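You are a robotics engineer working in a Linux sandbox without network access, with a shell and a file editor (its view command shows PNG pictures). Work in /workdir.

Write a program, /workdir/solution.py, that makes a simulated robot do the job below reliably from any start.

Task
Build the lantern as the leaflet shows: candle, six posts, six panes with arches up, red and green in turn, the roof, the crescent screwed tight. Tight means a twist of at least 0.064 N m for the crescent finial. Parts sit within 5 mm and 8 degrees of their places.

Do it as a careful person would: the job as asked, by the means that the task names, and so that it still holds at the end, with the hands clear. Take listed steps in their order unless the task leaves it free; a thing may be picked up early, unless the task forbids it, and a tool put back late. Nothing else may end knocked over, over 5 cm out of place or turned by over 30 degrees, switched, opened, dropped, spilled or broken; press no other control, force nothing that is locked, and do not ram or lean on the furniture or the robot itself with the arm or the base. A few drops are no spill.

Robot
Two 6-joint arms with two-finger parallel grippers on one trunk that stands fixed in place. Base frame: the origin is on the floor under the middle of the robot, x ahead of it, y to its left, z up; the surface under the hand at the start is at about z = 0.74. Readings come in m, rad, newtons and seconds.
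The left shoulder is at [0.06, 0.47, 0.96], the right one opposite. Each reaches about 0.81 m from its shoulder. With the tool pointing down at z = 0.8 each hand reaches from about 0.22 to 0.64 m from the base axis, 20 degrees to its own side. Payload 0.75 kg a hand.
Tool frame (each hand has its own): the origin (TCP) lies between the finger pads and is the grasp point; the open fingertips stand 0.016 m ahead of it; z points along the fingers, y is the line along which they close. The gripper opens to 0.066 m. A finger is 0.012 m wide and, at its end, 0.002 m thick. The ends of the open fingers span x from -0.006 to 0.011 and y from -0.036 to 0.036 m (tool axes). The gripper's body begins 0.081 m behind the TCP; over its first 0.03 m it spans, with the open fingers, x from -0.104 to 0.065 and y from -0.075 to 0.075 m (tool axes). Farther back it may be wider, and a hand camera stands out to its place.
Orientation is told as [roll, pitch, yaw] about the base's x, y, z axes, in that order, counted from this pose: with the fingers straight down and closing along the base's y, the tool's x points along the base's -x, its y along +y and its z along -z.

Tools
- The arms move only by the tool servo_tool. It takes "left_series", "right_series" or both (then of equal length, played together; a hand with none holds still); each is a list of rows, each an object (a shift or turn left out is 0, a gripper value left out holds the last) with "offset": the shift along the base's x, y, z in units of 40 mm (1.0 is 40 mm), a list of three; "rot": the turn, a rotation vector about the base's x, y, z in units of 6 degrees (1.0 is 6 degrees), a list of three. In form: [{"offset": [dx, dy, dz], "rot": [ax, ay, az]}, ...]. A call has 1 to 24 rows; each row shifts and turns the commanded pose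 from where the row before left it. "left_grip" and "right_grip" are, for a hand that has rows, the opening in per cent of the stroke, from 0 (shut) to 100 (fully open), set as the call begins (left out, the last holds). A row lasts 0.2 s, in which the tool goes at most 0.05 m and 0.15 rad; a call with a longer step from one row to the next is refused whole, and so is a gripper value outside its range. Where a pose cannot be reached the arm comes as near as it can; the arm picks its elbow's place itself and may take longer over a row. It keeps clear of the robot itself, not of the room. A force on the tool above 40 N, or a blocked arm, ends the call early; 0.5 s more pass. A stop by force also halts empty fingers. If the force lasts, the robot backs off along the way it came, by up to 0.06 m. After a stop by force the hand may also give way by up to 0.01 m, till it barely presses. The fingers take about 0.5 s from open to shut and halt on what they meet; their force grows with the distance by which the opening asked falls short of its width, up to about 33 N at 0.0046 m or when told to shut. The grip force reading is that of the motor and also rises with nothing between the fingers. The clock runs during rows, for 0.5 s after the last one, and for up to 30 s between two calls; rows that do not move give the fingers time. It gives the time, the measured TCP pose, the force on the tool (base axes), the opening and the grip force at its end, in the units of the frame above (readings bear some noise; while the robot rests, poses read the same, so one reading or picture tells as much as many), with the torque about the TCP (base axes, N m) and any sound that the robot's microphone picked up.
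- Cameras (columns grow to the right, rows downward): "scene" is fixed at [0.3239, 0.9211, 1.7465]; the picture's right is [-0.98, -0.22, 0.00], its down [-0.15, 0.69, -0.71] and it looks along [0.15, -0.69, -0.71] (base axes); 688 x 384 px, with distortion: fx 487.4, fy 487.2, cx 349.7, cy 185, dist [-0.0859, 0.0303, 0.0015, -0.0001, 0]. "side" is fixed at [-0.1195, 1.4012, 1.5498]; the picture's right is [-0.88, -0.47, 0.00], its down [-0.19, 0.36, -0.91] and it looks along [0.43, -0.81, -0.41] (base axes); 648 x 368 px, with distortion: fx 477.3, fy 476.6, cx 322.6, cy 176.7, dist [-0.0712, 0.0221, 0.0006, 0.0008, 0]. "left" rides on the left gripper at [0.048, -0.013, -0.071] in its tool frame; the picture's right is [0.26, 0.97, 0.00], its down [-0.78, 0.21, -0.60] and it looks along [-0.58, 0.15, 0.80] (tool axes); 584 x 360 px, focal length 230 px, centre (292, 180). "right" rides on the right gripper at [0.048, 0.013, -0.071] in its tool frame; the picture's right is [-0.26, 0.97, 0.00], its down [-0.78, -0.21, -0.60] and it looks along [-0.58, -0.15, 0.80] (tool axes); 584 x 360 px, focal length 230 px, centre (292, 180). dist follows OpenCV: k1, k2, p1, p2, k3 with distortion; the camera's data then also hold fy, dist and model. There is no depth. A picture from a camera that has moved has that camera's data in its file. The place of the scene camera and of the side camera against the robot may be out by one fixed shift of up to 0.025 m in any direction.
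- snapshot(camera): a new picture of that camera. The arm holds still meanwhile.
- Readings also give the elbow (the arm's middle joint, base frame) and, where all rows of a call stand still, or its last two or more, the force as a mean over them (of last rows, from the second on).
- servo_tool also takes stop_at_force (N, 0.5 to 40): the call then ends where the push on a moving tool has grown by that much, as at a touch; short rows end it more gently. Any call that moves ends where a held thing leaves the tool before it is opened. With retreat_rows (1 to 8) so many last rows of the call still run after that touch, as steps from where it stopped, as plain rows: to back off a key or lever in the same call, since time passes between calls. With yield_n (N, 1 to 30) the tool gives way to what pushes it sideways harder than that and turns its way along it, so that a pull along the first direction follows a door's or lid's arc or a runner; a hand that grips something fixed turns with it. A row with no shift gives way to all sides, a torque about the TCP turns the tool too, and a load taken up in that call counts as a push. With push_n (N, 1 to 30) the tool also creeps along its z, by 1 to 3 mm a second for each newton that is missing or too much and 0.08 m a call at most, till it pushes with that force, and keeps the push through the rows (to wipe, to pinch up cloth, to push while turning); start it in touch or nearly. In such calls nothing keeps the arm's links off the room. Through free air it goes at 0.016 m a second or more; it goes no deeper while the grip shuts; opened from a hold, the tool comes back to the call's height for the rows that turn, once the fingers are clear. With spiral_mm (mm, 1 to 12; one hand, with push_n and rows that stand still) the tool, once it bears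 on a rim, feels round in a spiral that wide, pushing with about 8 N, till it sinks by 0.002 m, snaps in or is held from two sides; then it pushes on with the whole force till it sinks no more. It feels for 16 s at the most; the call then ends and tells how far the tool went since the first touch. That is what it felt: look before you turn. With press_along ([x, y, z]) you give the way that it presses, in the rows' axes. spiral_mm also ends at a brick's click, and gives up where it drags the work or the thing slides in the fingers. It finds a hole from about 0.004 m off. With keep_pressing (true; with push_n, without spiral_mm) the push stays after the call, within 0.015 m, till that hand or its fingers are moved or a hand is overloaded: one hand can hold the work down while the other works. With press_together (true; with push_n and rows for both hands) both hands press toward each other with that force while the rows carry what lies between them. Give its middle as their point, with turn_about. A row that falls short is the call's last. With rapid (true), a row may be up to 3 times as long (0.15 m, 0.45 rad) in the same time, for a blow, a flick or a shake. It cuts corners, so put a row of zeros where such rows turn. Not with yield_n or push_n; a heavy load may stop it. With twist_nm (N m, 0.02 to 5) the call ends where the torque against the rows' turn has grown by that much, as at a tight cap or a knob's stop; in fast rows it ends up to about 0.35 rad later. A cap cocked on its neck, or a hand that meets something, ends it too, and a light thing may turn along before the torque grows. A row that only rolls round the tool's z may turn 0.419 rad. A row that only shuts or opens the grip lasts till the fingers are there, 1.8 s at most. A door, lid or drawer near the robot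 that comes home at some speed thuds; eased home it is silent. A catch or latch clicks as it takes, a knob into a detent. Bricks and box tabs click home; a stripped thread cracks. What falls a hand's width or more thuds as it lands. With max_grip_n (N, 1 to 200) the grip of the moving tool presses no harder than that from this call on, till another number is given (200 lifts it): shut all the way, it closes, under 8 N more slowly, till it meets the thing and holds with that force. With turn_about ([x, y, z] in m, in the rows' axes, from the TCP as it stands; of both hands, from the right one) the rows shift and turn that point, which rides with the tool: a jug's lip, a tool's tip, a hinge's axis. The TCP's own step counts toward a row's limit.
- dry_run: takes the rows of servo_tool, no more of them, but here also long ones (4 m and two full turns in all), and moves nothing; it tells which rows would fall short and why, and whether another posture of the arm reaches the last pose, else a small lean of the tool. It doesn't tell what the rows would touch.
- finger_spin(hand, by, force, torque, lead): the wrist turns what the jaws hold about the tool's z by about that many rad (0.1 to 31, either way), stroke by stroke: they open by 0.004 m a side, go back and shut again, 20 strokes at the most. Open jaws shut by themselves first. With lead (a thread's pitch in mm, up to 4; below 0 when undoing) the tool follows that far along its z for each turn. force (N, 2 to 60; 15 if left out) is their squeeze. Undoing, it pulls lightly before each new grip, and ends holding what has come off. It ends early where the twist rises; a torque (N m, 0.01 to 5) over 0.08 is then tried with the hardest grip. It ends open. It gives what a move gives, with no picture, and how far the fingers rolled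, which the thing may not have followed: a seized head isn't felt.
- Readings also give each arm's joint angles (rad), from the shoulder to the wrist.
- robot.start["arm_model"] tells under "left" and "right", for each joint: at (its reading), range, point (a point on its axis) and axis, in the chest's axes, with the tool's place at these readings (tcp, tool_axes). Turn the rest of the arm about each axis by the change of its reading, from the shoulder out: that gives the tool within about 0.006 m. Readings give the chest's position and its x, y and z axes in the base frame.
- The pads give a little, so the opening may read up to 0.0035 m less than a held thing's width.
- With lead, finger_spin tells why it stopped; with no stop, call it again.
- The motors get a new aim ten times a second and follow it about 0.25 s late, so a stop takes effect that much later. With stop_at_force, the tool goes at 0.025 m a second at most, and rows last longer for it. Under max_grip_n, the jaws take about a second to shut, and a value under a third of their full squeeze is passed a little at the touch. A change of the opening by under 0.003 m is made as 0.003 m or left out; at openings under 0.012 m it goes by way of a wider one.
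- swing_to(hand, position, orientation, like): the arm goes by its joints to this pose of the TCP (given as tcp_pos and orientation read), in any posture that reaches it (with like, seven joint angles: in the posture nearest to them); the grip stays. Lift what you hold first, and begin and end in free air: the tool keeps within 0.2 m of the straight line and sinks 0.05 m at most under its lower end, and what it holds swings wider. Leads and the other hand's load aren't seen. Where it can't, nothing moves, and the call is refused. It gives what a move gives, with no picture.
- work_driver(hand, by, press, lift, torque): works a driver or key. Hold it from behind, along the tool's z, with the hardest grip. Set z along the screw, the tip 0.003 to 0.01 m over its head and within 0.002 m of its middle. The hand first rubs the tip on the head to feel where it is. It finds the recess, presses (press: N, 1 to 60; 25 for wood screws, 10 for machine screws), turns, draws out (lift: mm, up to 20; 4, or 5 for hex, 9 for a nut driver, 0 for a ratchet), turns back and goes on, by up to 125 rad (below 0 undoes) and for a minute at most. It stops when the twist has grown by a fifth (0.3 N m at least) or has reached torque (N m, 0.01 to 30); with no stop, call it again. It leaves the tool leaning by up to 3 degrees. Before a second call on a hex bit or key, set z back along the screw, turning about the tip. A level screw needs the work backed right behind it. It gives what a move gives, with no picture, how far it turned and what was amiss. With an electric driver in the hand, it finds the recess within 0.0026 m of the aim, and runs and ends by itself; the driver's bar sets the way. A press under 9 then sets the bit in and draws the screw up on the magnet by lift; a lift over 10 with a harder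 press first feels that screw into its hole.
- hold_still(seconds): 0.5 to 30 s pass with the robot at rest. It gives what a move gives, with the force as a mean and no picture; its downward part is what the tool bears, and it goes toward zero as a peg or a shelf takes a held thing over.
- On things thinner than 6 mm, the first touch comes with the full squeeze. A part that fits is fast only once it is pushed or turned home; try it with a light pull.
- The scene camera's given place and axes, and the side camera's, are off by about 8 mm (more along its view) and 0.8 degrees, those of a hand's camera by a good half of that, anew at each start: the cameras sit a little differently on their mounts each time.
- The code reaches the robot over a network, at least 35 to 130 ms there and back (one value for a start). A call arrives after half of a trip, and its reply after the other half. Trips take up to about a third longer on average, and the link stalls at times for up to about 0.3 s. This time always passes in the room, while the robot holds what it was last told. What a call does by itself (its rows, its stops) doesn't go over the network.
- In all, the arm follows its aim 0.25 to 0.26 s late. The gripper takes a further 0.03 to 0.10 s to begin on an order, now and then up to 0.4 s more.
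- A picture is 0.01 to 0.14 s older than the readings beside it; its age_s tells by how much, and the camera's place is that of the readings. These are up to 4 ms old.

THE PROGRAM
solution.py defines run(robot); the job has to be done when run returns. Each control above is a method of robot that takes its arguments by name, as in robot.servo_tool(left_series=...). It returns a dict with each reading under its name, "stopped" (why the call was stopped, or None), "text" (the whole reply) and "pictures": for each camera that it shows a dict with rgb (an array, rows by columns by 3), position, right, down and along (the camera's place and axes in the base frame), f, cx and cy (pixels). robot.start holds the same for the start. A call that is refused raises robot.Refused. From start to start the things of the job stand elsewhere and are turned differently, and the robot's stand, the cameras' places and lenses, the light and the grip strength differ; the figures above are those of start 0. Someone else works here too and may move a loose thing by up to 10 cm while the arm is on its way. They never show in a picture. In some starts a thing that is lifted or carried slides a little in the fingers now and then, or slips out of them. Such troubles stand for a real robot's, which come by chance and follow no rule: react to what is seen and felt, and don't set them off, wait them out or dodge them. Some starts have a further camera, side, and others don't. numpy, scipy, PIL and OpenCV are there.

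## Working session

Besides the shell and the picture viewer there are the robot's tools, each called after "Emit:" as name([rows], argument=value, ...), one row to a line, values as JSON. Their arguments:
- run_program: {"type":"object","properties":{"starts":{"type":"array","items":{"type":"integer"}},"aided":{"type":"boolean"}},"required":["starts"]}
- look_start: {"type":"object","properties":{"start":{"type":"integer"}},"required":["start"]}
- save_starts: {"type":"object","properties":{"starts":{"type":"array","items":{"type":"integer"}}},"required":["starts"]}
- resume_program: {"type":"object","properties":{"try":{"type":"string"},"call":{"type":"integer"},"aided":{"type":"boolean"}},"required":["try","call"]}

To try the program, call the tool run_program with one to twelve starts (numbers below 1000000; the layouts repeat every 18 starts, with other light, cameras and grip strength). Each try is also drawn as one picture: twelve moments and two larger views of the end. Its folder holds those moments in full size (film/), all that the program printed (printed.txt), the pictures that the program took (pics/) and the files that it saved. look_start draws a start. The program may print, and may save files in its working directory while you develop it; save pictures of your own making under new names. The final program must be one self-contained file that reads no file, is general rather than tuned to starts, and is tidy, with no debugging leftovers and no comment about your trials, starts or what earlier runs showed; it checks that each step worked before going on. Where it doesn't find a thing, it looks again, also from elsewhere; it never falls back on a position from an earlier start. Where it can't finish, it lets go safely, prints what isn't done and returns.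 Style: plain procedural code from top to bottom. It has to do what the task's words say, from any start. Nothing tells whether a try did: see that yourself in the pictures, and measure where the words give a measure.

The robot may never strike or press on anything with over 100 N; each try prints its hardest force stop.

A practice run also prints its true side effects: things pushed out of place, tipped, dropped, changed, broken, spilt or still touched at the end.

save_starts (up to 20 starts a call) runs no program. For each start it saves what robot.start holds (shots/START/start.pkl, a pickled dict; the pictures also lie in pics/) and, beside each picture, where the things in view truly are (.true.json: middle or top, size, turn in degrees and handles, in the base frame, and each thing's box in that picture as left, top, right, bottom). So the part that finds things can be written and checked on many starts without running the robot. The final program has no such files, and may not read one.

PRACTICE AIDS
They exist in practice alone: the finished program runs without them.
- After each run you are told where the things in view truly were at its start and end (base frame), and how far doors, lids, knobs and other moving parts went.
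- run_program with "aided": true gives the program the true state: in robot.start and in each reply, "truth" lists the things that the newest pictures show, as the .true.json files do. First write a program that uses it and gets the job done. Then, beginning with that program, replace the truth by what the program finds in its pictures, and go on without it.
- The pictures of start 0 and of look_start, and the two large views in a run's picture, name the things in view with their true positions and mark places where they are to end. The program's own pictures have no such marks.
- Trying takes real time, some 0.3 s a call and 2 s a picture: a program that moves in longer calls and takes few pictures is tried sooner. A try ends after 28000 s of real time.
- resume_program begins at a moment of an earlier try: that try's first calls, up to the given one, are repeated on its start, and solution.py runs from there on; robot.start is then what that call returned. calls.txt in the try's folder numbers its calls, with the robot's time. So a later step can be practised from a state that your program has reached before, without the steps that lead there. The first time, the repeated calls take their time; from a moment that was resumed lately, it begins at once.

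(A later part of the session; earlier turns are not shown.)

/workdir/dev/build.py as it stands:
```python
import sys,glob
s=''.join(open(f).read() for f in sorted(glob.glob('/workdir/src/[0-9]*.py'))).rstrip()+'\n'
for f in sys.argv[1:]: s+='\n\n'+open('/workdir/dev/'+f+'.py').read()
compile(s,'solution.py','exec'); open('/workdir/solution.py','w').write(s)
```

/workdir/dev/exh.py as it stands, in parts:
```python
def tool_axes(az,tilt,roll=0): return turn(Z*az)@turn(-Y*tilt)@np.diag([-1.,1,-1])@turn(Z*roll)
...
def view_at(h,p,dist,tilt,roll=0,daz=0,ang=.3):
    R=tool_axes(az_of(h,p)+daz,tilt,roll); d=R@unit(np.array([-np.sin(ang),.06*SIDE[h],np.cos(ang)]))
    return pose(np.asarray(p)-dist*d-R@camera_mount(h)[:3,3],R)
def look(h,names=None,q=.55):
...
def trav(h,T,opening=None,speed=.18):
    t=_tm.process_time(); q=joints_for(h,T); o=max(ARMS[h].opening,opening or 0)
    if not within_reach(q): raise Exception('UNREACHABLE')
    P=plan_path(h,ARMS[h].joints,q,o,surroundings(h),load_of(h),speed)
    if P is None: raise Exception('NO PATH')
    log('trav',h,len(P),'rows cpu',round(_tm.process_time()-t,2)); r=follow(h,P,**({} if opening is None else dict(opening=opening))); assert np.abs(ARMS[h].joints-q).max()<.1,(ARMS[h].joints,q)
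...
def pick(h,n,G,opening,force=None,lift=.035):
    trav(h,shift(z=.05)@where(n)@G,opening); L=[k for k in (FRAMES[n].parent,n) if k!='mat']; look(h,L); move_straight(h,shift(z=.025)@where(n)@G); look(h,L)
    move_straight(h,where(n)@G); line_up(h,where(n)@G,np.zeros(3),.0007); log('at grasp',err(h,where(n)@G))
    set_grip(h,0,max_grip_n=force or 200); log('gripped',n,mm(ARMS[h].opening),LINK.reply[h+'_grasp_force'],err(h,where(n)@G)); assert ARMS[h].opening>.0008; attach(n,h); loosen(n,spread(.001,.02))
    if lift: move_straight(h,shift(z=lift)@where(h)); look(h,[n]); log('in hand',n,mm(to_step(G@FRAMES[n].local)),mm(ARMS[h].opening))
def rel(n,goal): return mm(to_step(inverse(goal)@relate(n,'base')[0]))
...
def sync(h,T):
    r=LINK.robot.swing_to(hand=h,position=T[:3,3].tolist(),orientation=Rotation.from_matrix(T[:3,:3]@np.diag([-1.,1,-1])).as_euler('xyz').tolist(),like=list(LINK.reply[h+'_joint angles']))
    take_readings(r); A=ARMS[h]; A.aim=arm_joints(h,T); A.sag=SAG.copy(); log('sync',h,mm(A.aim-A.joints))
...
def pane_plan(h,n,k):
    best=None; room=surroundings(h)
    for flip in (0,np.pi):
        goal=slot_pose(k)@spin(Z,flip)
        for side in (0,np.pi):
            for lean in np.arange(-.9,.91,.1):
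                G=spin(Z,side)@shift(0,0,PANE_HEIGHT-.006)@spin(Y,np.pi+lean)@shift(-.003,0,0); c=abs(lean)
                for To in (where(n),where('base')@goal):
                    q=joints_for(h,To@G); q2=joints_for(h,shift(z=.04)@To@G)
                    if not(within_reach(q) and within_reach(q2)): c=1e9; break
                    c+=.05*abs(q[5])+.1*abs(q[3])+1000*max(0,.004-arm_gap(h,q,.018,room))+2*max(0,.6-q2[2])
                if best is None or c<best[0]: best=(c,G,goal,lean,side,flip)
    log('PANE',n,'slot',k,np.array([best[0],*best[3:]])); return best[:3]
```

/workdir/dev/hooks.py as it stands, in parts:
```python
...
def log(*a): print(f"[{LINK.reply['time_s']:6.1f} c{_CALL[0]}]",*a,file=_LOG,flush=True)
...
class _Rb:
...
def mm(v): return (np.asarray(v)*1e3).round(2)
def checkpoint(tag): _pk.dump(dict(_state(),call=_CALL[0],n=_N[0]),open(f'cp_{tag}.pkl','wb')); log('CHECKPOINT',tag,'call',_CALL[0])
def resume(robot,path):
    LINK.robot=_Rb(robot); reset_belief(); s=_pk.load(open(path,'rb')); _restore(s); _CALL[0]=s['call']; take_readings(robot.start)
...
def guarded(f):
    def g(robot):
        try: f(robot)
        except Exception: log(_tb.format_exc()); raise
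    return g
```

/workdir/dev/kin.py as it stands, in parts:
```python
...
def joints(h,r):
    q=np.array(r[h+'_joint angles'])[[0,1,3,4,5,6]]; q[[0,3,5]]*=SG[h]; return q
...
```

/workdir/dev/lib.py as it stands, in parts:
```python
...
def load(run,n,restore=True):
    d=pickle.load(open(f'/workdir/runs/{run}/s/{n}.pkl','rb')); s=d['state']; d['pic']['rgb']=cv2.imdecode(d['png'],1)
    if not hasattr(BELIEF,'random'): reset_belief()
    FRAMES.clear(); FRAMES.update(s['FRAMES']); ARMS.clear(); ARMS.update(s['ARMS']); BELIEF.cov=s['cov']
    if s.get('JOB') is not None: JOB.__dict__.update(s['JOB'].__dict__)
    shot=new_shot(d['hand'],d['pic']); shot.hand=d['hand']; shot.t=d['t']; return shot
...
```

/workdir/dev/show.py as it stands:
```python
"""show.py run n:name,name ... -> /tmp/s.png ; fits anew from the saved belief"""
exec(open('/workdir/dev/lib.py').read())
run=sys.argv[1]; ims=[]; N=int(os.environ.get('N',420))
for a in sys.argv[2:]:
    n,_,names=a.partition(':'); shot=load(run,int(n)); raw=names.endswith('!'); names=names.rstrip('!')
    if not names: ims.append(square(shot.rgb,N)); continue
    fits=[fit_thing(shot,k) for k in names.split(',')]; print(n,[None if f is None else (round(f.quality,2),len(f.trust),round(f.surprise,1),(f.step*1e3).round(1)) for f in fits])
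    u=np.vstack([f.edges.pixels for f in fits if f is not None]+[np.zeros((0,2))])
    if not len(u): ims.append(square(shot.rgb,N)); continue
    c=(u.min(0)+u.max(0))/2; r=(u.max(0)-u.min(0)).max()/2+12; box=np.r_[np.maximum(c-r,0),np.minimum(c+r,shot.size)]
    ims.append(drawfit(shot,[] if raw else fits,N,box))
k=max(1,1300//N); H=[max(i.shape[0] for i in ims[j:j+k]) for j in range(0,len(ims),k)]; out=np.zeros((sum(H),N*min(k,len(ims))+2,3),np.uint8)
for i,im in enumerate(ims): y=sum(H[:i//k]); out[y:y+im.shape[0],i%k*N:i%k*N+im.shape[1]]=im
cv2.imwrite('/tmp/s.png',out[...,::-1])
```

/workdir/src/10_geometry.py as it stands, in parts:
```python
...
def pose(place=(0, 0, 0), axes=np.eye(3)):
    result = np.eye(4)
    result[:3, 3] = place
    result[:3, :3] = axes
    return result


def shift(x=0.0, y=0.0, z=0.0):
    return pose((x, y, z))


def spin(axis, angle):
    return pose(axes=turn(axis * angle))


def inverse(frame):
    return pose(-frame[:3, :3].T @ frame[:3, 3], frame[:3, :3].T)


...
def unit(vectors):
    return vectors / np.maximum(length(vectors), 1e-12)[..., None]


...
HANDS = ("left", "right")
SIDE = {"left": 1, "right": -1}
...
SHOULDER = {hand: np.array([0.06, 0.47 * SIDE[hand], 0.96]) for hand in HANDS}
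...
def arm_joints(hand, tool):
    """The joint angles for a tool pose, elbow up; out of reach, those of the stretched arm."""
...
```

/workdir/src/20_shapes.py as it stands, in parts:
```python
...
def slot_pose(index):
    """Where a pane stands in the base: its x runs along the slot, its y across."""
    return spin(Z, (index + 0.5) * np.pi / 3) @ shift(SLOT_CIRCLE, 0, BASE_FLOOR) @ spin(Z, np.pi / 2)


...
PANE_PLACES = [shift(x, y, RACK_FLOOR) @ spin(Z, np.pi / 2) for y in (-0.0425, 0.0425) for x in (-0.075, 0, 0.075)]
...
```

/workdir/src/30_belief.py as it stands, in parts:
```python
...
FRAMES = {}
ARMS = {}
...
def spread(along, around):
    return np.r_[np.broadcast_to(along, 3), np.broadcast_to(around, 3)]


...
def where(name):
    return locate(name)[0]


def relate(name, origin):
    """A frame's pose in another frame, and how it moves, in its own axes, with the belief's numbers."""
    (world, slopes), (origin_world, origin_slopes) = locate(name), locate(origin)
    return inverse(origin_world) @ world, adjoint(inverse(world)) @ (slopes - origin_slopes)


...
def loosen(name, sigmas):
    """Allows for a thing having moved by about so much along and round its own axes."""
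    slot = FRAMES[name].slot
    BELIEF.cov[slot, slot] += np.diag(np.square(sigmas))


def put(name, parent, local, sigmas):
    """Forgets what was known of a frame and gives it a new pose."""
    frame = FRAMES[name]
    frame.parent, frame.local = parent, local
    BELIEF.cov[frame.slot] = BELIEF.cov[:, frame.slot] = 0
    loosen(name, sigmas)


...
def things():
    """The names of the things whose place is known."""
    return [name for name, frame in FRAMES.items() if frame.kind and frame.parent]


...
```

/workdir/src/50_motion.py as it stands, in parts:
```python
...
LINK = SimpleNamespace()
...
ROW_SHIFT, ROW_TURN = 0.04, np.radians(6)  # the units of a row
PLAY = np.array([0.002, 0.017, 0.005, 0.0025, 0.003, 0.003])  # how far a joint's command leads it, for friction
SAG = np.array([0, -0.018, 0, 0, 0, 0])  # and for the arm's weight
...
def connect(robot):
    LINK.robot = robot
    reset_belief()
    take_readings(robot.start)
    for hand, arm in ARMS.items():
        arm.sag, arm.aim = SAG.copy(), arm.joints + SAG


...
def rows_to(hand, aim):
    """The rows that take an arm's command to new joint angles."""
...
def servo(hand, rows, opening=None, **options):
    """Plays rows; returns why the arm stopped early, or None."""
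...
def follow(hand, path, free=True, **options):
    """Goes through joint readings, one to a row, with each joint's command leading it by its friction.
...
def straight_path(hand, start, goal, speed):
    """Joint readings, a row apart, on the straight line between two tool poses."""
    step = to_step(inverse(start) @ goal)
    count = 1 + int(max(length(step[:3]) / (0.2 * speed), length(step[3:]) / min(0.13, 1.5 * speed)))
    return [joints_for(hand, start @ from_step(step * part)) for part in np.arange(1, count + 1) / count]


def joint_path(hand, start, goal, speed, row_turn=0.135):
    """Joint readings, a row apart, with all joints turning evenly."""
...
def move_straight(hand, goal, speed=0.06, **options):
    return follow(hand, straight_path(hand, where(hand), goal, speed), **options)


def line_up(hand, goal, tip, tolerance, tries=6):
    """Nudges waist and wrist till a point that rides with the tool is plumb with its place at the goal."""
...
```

```bash
cd /workdir; cat > dev/e6.py <<'E'
def run(robot):
    connect(_Rb(robot)); R=[]
    sync('left',pose((.25,.45,1.05),tool_axes(0,0))); sync('right',pose((.25,-.45,1.05),tool_axes(0,0)))
    for h in HANDS:
        A=ARMS[h]
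        for d,tilt in ((.578,0),(.555,0),(.5,0)):
            T=pose(SHOULDER[h]+(d*np.cos(.5),-SIDE[h]*d*np.sin(.5),-.05),tool_axes(-SIDE[h]*.5,tilt))
            servo(h,sum([rows_to(h,q) for q in joint_path(h,A.aim,arm_joints(h,T),.2)],[])+[{}]); R.append((h,d,'go',A.aim.copy(),A.joints.copy(),LINK.reply[h+'_ft_force']))
            z=0
            for dz in (0,.03,0,-.008,-.008,0,-.008,-.004,-.004,.008,.008,.008,0,-.008,-.008):
                z+=dz; rows=rows_to(h,arm_joints(h,shift(z=z)@T)) if dz else [{}]*8
                servo(h,rows+[{}]); R.append((h,d,dz,A.aim.copy(),A.joints.copy(),LINK.reply[h+'_ft_force']))
        sync(h,pose((.25,.45*SIDE[h],1.05),tool_axes(0,0)))
    _pk.dump(R,open('R.pkl','wb'))
run=guarded(run)
E
python3 dev/build.py hooks exh e6 && echo ok
```

```text
ok
```

Emit:
run_program(starts=[3,22])

```text
start 3: the program ran to its end; ended at 143 s after 100 calls; force stops 0; side effects: none; picture: runs/016_start3/film.png
truly, at the start (base frame, m): lantern base middle [0.483, -0.008, 0.768], turned -91.0 degrees; battery candle middle [0.309, 0.048, 0.785], turned 37.0 degrees; brass post middle [0.312, 0.284, 0.817], turned -91.0 degrees; red pane middle [0.339, -0.203, 0.816], turned -91.0 degrees; brass post middle [0.311, 0.224, 0.817], turned -91.0 degrees; green pane middle [0.414, -0.204, 0.816], turned -91.0 degrees; brass post middle [0.31, 0.164, 0.817], turned -91.0 degrees; red pane middle [0.489, -0.205, 0.816], turned -91.0 degrees; brass post middle [0.372, 0.284, 0.817], turned -91.0 degrees; green pane middle [0.338, -0.288, 0.816], turned -91.0 degrees; brass post middle [0.371, 0.224, 0.817], turned -91.0 degrees; red pane middle [0.413, -0.289, 0.816], turned -91.0 degrees; brass post middle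 [0.37, 0.164, 0.817], turned -91.0 degrees; green pane middle [0.488, -0.29, 0.816], turned -91.0 degrees; lantern roof middle [0.544, 0.173, 0.796], turned -180.0 degrees; crescent finial middle [0.412, -0.135, 0.761], turned 14.0 degrees
truly, at the end (base frame, m): lantern base middle [0.483, -0.008, 0.768], turned -91.0 degrees; battery candle middle [0.309, 0.048, 0.785], turned 37.0 degrees; brass post middle [0.312, 0.284, 0.817], turned -91.0 degrees; red pane middle [0.339, -0.203, 0.816], turned -91.0 degrees; brass post middle [0.311, 0.224, 0.817], turned -91.0 degrees; green pane middle [0.414, -0.204, 0.816], turned -91.0 degrees; brass post middle [0.31, 0.164, 0.817], turned -91.0 degrees; red pane middle [0.489, -0.205, 0.816], turned -91.0 degrees; brass post middle [0.372, 0.284, 0.817], turned -91.0 degrees; green pane middle [0.338, -0.288, 0.816], turned -91.0 degrees; brass post middle [0.371, 0.224, 0.817], turned -91.0 degrees; red pane middle [0.413, -0.289, 0.816], turned -91.0 degrees; brass post middle [0.37, 0.164, 0.817], turned -91.0 degrees; green pane middle [0.488, -0.29, 0.816], turned -91.0 degrees; lantern roof middle [0.544, 0.173, 0.796], turned -180.0 degrees; crescent finial middle [0.412, -0.135, 0.761], turned 14.0 degrees

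start 22: the program ran to its end; ended at 137 s after 100 calls; force stops 1, the hardest at 40 N; side effects: none; picture: runs/016_start22/film.png
truly, at the start (base frame, m): lantern base middle [0.551, 0.004, 0.768], turned 154.0 degrees; battery candle middle [0.382, 0.102, 0.785], turned 132.0 degrees; brass post middle [0.335, 0.327, 0.817], turned -90.0 degrees; red pane middle [0.367, -0.16, 0.816], turned -90.0 degrees; brass post middle [0.335, 0.267, 0.817], turned -90.0 degrees; green pane middle [0.442, -0.16, 0.816], turned -90.0 degrees; brass post middle [0.334, 0.207, 0.817], turned -90.0 degrees; red pane middle [0.517, -0.16, 0.816], turned -90.0 degrees; brass post middle [0.395, 0.327, 0.817], turned -90.0 degrees; green pane middle [0.367, -0.245, 0.816], turned -90.0 degrees; brass post middle [0.395, 0.267, 0.817], turned -90.0 degrees; red pane middle [0.442, -0.245, 0.816], turned -90.0 degrees; brass post middle [0.394, 0.207, 0.817], turned -90.0 degrees; green pane middle [0.517, -0.245, 0.816], turned -90.0 degrees; lantern roof middle [0.537, 0.334, 0.796], turned -78.0 degrees; crescent finial middle [0.353, -0.07, 0.761], turned -177.0 degrees
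truly, at the end (base frame, m): lantern base middle [0.551, 0.004, 0.768], turned 154.0 degrees; battery candle middle [0.382, 0.102, 0.785], turned 132.0 degrees; brass post middle [0.335, 0.327, 0.817], turned -90.0 degrees; red pane middle [0.367, -0.16, 0.816], turned -90.0 degrees; brass post middle [0.335, 0.267, 0.817], turned -90.0 degrees; green pane middle [0.442, -0.16, 0.816], turned -90.0 degrees; brass post middle [0.334, 0.207, 0.817], turned -90.0 degrees; red pane middle [0.517, -0.16, 0.816], turned -90.0 degrees; brass post middle [0.395, 0.327, 0.817], turned -90.0 degrees; green pane middle [0.367, -0.245, 0.816], turned -90.0 degrees; brass post middle [0.395, 0.267, 0.817], turned -90.0 degrees; red pane middle [0.442, -0.245, 0.816], turned -90.0 degrees; brass post middle [0.394, 0.207, 0.817], turned -90.0 degrees; green pane middle [0.517, -0.245, 0.816], turned -90.0 degrees; lantern roof middle [0.537, 0.334, 0.796], turned -78.0 degrees; crescent finial middle [0.353, -0.07, 0.761], turned -177.0 degrees
```

```bash
cd /workdir; python3 - <<'E'
import pickle,numpy as np
R=[pickle.load(open(f'runs/016_start{s}/R.pkl','rb')) for s in (3,22)]
f=lambda r:' '.join(f'{v:4.0f}' for v in ((r[3]-r[4])*1e3)[[1,2,4]])
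for i in range(48): print(R[0][i][1],f'{R[0][i][2]:>6}',f'el {R[0][i][3][2]:.2f} |',' | '.join(f(r[i+k]) for r in R for k in (0,48)),' F',np.round(R[0][i+48][5]))
E
```

```text
0.578     go el 0.54 |   -1  -24   10 |   -1  -25    4 |  -26   21  -16 |   -9  -22    7  F [-21. -12.  -2.]
0.578      0 el 0.54 |    1  -27   14 |   -4  -19    4 |  -27   23  -17 |  -11  -17    5  F [-18. -10.  -2.]
0.578   0.03 el 0.29 |    1  -30   15 |    7  -35   14 |  -37    8  -11 |   -2  -20   14  F [ 1. -0.  2.]
0.578      0 el 0.29 |    7  -42   22 |    8  -41   17 |  -37   -5   -0 |  -18    0    0  F [2. 1. 2.]
0.578 -0.008 el 0.40 |  -39  -28   13 |  -17  -18   -3 |  -75   60  -36 |  -26   19  -10  F [-5. -2. -1.]
0.578 -0.008 el 0.46 |  -38  -28   14 |  -21  -21    5 |  -58   13  -18 |  -19   11   -4  F [14.  8.  3.]
0.578      0 el 0.46 |  -38  -27   13 |  -19  -25    7 |  -61   26  -22 |  -15    4   -0  F [11.  7.  3.]
0.578 -0.008 el 0.51 |  -39  -27   12 |  -27  -15    2 |  -51   11  -12 |   -9  -12    9  F [17.  9.  3.]
0.578 -0.004 el 0.53 |  -39  -29   13 |  -28   -9   -0 |  -54   18  -16 |  -11   -6    5  F [16.  8.  2.]
0.578 -0.004 el 0.55 |  -37  -35   18 |  -27   -3   -3 |  -53   21  -17 |  -12   -4    4  F [13.  6.  3.]
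0.578  0.008 el 0.51 |  -30  -37   18 |  -26  -15    3 |  -49   -7   -1 |    5  -18   12  F [-14.  -6.  -3.]
0.578  0.008 el 0.46 |  -15  -52   28 |  -23   -9   -0 |  -47  -15    6 |   15   19   -6  F [-14.  -7.  -3.]
0.578  0.008 el 0.40 |    5  -62   32 |  -28   36  -17 |  -53    1   -2 |   14   14   -5  F [-7. -3.  1.]
0.578      0 el 0.40 |    6  -63   34 |  -31   41  -20 |  -44  -12    6 |    6   36  -14  F [-5. -2.  0.]
0.578 -0.008 el 0.46 |   -9  -46   24 |  -32   28  -21 |  -41  -20    2 |  -32   43  -17  F [2. 2. 3.]
0.578 -0.008 el 0.51 |  -28  -30   16 |  -30    8   -8 |  -46    0   -3 |  -24   18   -8  F [12.  6.  3.]
0.555     go el 0.84 |  -43  -15    8 |  -59   17  -14 |  -52  -14   -2 |  -11   12   -3  F [20. 11.  0.]
0.555      0 el 0.84 |  -43  -16    7 |  -56   12  -10 |  -48  -15    2 |  -10    2   -1  F [18. 11.  0.]
0.555   0.03 el 0.75 |  -42  -23   11 |  -53  -12    2 |  -49  -16    8 |   -3   -3    3  F [-2.  0. -6.]
0.555      0 el 0.75 |  -40  -23   12 |  -51  -12    4 |  -47  -14    6 |   -2   -0    2  F [ 2.  2. -5.]
0.555 -0.008 el 0.77 |  -42   -3    1 |  -50   11  -10 |  -47   -3   -1 |   -5   15   -9  F [19. 10.  2.]
0.555 -0.008 el 0.80 |  -41   -9    3 |  -49   11  -12 |  -44    7   -4 |   -7   20  -10  F [19. 11.  2.]
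0.555      0 el 0.80 |  -38  -13    7 |  -48   11  -12 |  -43    5   -4 |   -6   18   -8  F [18. 10.  1.]
0.555 -0.008 el 0.82 |  -38   -5    3 |  -45    4   -7 |  -43   16  -10 |   -8   10   -6  F [18. 10.  2.]
0.555 -0.004 el 0.84 |  -38   -3    1 |  -42    4   -6 |  -40    8   -7 |   -5    5   -2  F [16.  8.  1.]
0.555 -0.004 el 0.85 |  -35   -6    2 |  -40    0   -7 |  -40   14  -11 |   -6    6   -1  F [18.  9.  1.]
0.555  0.008 el 0.82 |  -37  -19   11 |  -42  -12    3 |  -39  -15   11 |   -6    0    2  F [-3. -2. -5.]
0.555  0.008 el 0.80 |  -38  -16   11 |  -45  -14    3 |  -41  -18    7 |   -4    1    1  F [-3. -1. -6.]
0.555  0.008 el 0.77 |  -38  -15    8 |  -45  -15    4 |  -44  -15    5 |   -2    2    0  F [-3. -2. -5.]
0.555      0 el 0.77 |  -38  -11    6 |  -45   -8   -1 |  -44  -11    4 |   -1    3    1  F [-0. -1. -5.]
0.555 -0.008 el 0.80 |  -35   -6    3 |  -43   12  -13 |  -42    7   -5 |   -4    9   -5  F [17.  8.  3.]
0.555 -0.008 el 0.82 |  -36    4   -5 |  -40    1   -8 |  -38   -5   -2 |   -4    4   -4  F [18. 10.  1.]
0.5     go el 1.26 |  -42   -9    4 |  -49    9  -11 |  -45    2   -4 |   -4    8   -9  F [16.  9. -1.]
0.5      0 el 1.26 |  -41  -10    4 |  -47    7  -10 |  -44    0   -3 |   -2    5   -8  F [13.  7. -2.]
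0.5   0.03 el 1.20 |  -43  -15    6 |  -46  -12   -1 |  -45  -12    1 |   -8    2   -4  F [-2. -1. -6.]
0.5      0 el 1.20 |  -40  -15    8 |  -43  -12    1 |  -43  -10    1 |   -7    6   -6  F [ 1.  0. -5.]
0.5 -0.008 el 1.22 |  -34   -8    4 |  -37    2   -5 |  -37   -1   -2 |   -2   18  -14  F [12.  7.  2.]
0.5 -0.008 el 1.24 |  -29    3   -8 |  -30    5   -8 |  -31   -3   -1 |    4   13  -12  F [9. 5. 2.]
0.5      0 el 1.24 |  -28    1   -6 |  -30    3   -7 |  -30   -5   -0 |    5   11  -11  F [8. 4. 1.]
0.5 -0.008 el 1.25 |  -21    0   -7 |  -24    8   -8 |  -22   -4   -0 |   12   10  -11  F [6. 4. 3.]
0.5 -0.004 el 1.26 |  -18    5   -9 |  -20    3   -7 |  -18   -1   -4 |   14   11  -11  F [6. 4. 3.]
0.5 -0.004 el 1.27 |  -14    4   -7 |  -15    0   -3 |  -14   -1   -2 |   19   10  -10  F [6. 3. 3.]
0.5  0.008 el 1.25 |  -21  -11    6 |  -24   -9    0 |  -23  -13    6 |   13   -2   -1  F [-8. -5. -3.]
0.5  0.008 el 1.24 |  -27  -11    3 |  -30  -15    5 |  -29  -16    7 |    6   -6    2  F [-6. -3. -4.]
0.5  0.008 el 1.22 |  -33  -14    4 |  -36   -9    1 |  -34  -21    9 |    1   -7    2  F [-4. -2. -6.]
0.5      0 el 1.22 |  -32  -12    4 |  -36   -5   -1 |  -34  -18    8 |    2   -5    2  F [-4. -1. -3.]
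0.5 -0.008 el 1.24 |  -27    0   -4 |  -28    2   -6 |  -28   -3   -2 |    8   11   -7  F [10.  6.  1.]
0.5 -0.008 el 1.25 |  -20   -1   -5 |  -22    0   -6 |  -19   -5    1 |   14    8   -6  F [4. 3. 2.]
```

```bash
cd /workdir; grep STOPPED runs/016_start22/log.txt; sed -i 's/^PLAY = np.array(\[0.002, 0.017, 0.005, 0.0025, 0.003, 0.003\])/PLAY = np.array([0.002, 0.018, 0.007, 0.0025, 0.003, 0.003])/' src/50_motion.py; sed -i 's/2\*max(0,.6-q2\[2\])/3*max(0,1.15-q2[2])/; s/PANE_HEIGHT-.006)@spin/PANE_HEIGHT-DEEP)@spin/' dev/exh.py
cat > dev/e4.py <<'E'
DEEP=.012
def run(robot):
    resume(robot,'/workdir/runs/012_start3/cp_d.pkl'); h='right'; o='left'; A=ARMS[h]
    sync(h,pose((.3,-.3,1.04),tool_axes(.6,.1)))
    for n in things():
        if FRAMES[n].parent=='base': loosen(n,spread(.001,.01))
    put('pane rack','mat',inverse(where('mat'))@shift(.4115,-.2465,where('mat')[2,3])@spin(Z,np.radians(-1)),spread((.001,.001,0),(0,0,.01)))
    for i,p in enumerate(PANE_PLACES): put(f'pane {i}','pane rack',p,spread((.0005,.0005,.0002),(.025,.005,.02)))
    k=0; n='pane 3'; B=where('base'); p=(B@slot_pose(k))[:3,3]+.04*Z
    trav(o,view_at(o,p,.2,.45,ang=.75)); look(o,['base']); log(ARMS[o].joints)
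    c,G,goal=pane_plan(h,n,k); pick(h,n,G,.018,lift=.03); L=['base',n]
    T=lambda z,off=(0,0):where('base')@goal@shift(*off,z)@inverse(FRAMES[n].local)
    trav(h,pose(-.017*unit((where('base')@goal)[:3,3]-where('base')[:3,3])*(1,1,0))@T(.03),speed=.1); loosen(n,spread(.0005,.01)); look(h,L); look(o,L); checkpoint('h'); log(A.joints)
    for off in ((0,0),(0,.001),(0,-.001),(0,.002),(0,-.002)):
        move_straight(h,T(.029,off)); move_straight(h,T(.024,off)); look(h,L); look(o,L)
        line_up(h,T(.024,off),FRAMES[n].local[:3,3],.0004,3); log('HOVER',mm(off),rel(n,goal),'sag',mm(A.sag))
        W=where(h); z0=(inverse(goal)@relate(n,'base')[0])[2,3]; last=W
        for z in (.016,.009):
            nxt=shift(z=z-z0)@W; follow(h,straight_path(h,last,nxt,.04),free=False); last=nxt; log('  to',mm(z),rel(n,goal),LINK.reply[h+'_ft_force'])
        loosen(n,spread(.0005,.005)); look(o,L); look(h,L); log('  seen',rel(n,goal)); follow(h,straight_path(h,last,shift(z=.005)@W,.04),free=False); loosen(n,spread(.0005,.01))
run=guarded(run)
E
python3 dev/build.py hooks exh e4 && echo ok
```

```text
[  77.5 c55] STOPPED servo_tool stopped in row 5 (right hand): the force on the tool passed its limit at 40 N (the readings are from after the stop); the commanded pose is now the measured one
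ok
```

Emit:
resume_program(try="012_start3", call=231)

```text
start 3: the program crashed; ended at 273 s after 11 calls; force stops 0; side effects: lantern pane0 is still touched; lantern post0 is still touched; lantern post1 is still touched; picture: runs/017_start3/film.png
truly, at the start (base frame, m): lantern base middle [0.483, -0.008, 0.768], turned -91.0 degrees; battery candle middle [0.309, 0.048, 0.785], turned 37.0 degrees; brass post middle [0.312, 0.284, 0.817], turned -91.0 degrees; red pane middle [0.339, -0.203, 0.816], turned -91.0 degrees; brass post middle [0.311, 0.224, 0.817], turned -91.0 degrees; green pane middle [0.414, -0.204, 0.816], turned -91.0 degrees; brass post middle [0.31, 0.164, 0.817], turned -91.0 degrees; red pane middle [0.489, -0.205, 0.816], turned -91.0 degrees; brass post middle [0.372, 0.284, 0.817], turned -91.0 degrees; green pane middle [0.338, -0.288, 0.816], turned -91.0 degrees; brass post middle [0.371, 0.224, 0.817], turned -91.0 degrees; red pane middle [0.413, -0.289, 0.816], turned -91.0 degrees; brass post middle [0.37, 0.164, 0.817], turned -91.0 degrees; green pane middle [0.488, -0.29, 0.816], turned -91.0 degrees; lantern roof middle [0.544, 0.173, 0.796], turned -180.0 degrees; crescent finial middle [0.412, -0.135, 0.761], turned 14.0 degrees
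truly, at the end (base frame, m): lantern base middle [0.37, 0.008, 0.768], turned -88.0 degrees; battery candle middle [0.369, 0.009, 0.799], turned 40.0 degrees; brass post middle [0.368, 0.078, 0.822], turned -124.0 degrees; red pane middle [0.337, -0.203, 0.843], turned -91.0 degrees; brass post middle [0.308, 0.041, 0.822], turned -126.0 degrees; green pane middle [0.412, -0.204, 0.816], turned -91.0 degrees; brass post middle [0.313, -0.028, 0.821], turned -125.0 degrees; red pane middle [0.488, -0.205, 0.816], turned -91.0 degrees; brass post middle [0.428, 0.044, 0.821], turned -124.0 degrees; green pane middle [0.335, -0.288, 0.816], turned -91.0 degrees; brass post middle [0.43, -0.023, 0.821], turned -124.0 degrees; red pane middle [0.411, -0.289, 0.816], turned -91.0 degrees; brass post middle [0.373, -0.059, 0.821], turned -125.0 degrees; green pane middle [0.487, -0.29, 0.816], turned -91.0 degrees; lantern roof middle [0.542, 0.173, 0.796], turned -180.0 degrees; crescent finial middle [0.41, -0.134, 0.761], turned 14.0 degrees
Traceback (most recent call last):
  File "solution.py", line 989, in g
    try: f(robot)
         ~^^^^^^^
  File "solution.py", line 1081, in run
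    trav(h,pose(-.017*unit((where('base')@goal)[:3,3]-where('base')[:3,3])*(1,1,0))@T(.03),speed=.1); loosen(n,spread(.0005,.01)); look(h,L); look(o,L); checkpoint('h'); log(A.joints)
    ~~~~^^^^^^^^^^^^^^^^^^^^^^^^^^^^^^^^^^^^^^^^^^^^^^^^^^^^^^^^^^^^^^^^^^^^^^^^^^^^^^^^^^^^^^^^^^^^
  File "solution.py", line 1020, in trav
    if P is None: raise Exception('NO PATH')
                  ^^^^^^^^^^^^^^^^^^^^^^^^^^
Exception: NO PATH
```

```bash
cd /workdir; cut -c1-170 runs/017_start3/log.txt | grep -v 'trav\|shot' | cut -c9-; grep shot runs/017_start3/log.txt | cut -d' ' -f4- | head -14; N=320 python3 dev/show.py 017_start3 8 "8:pane 3" "9:pane 3!" "13:pane 3!"  7 "7:pane 3" "7:pane 3!" "10:pane 3!" >/dev/null
```

```text
c232] sync right [  8.51   4.35 -16.19  -0.66   3.85   5.59]
c234] [-0.98  0.44  1.82 -0.01  0.41  0.  ]
c234] PANE pane 3 slot 0 [ 2.33 -0.8   3.14  3.14]
c239] at grasp [-0.45 -0.05  0.06 -2.47  4.34  3.92]
c240] gripped pane 3 1.7 33.0 [ 0.05 -0.35  0.05 -4.46  0.37  1.28]
c242] in hand pane 3 [ 1.71 -0.91  1.14 -2.24  2.77 22.76] 1.7
c242] Traceback (most recent call last):
solution.py", line 989, in g
 f(robot)
 ~^^^^^^^
solution.py", line 1081, in run
^^^^^^^^^^^^^^^^^^^^^^^^^^^^^^^^^^^^^^^^^^^^^^^^^^^^^^^^^^^^^^^^^^^^^^^^^^^^^^^^^^^^^^^^^^^^
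 is None: raise Exception('NO PATH')
          ^^^^^^^^^^^^^^^^^^^^^^^^^^
n: NO PATH

shot 1 left base:0.59/283/2.5
shot 2 right pane rack:X0.80/20/0.6 pane 3:0.81/57/1.7
shot 3 right pane rack:0.82/30/2.2 pane 3:0.65/83/1.2
shot 4 right pane 3:0.87/65/2.0Traceback (most recent call last):
  File "/workdir/dev/show.py", line 5, in <module>
    n,_,names=a.partition(':'); shot=load(run,int(n)); raw=names.endswith('!'); names=names.rstrip('!')
                                     ~~~~^^^^^^^^^^^^
  File "<string>", line 23, in load
FileNotFoundError: [Errno 2] No such file or directory: '/workdir/runs/017_start3/s/8.pkl'
```

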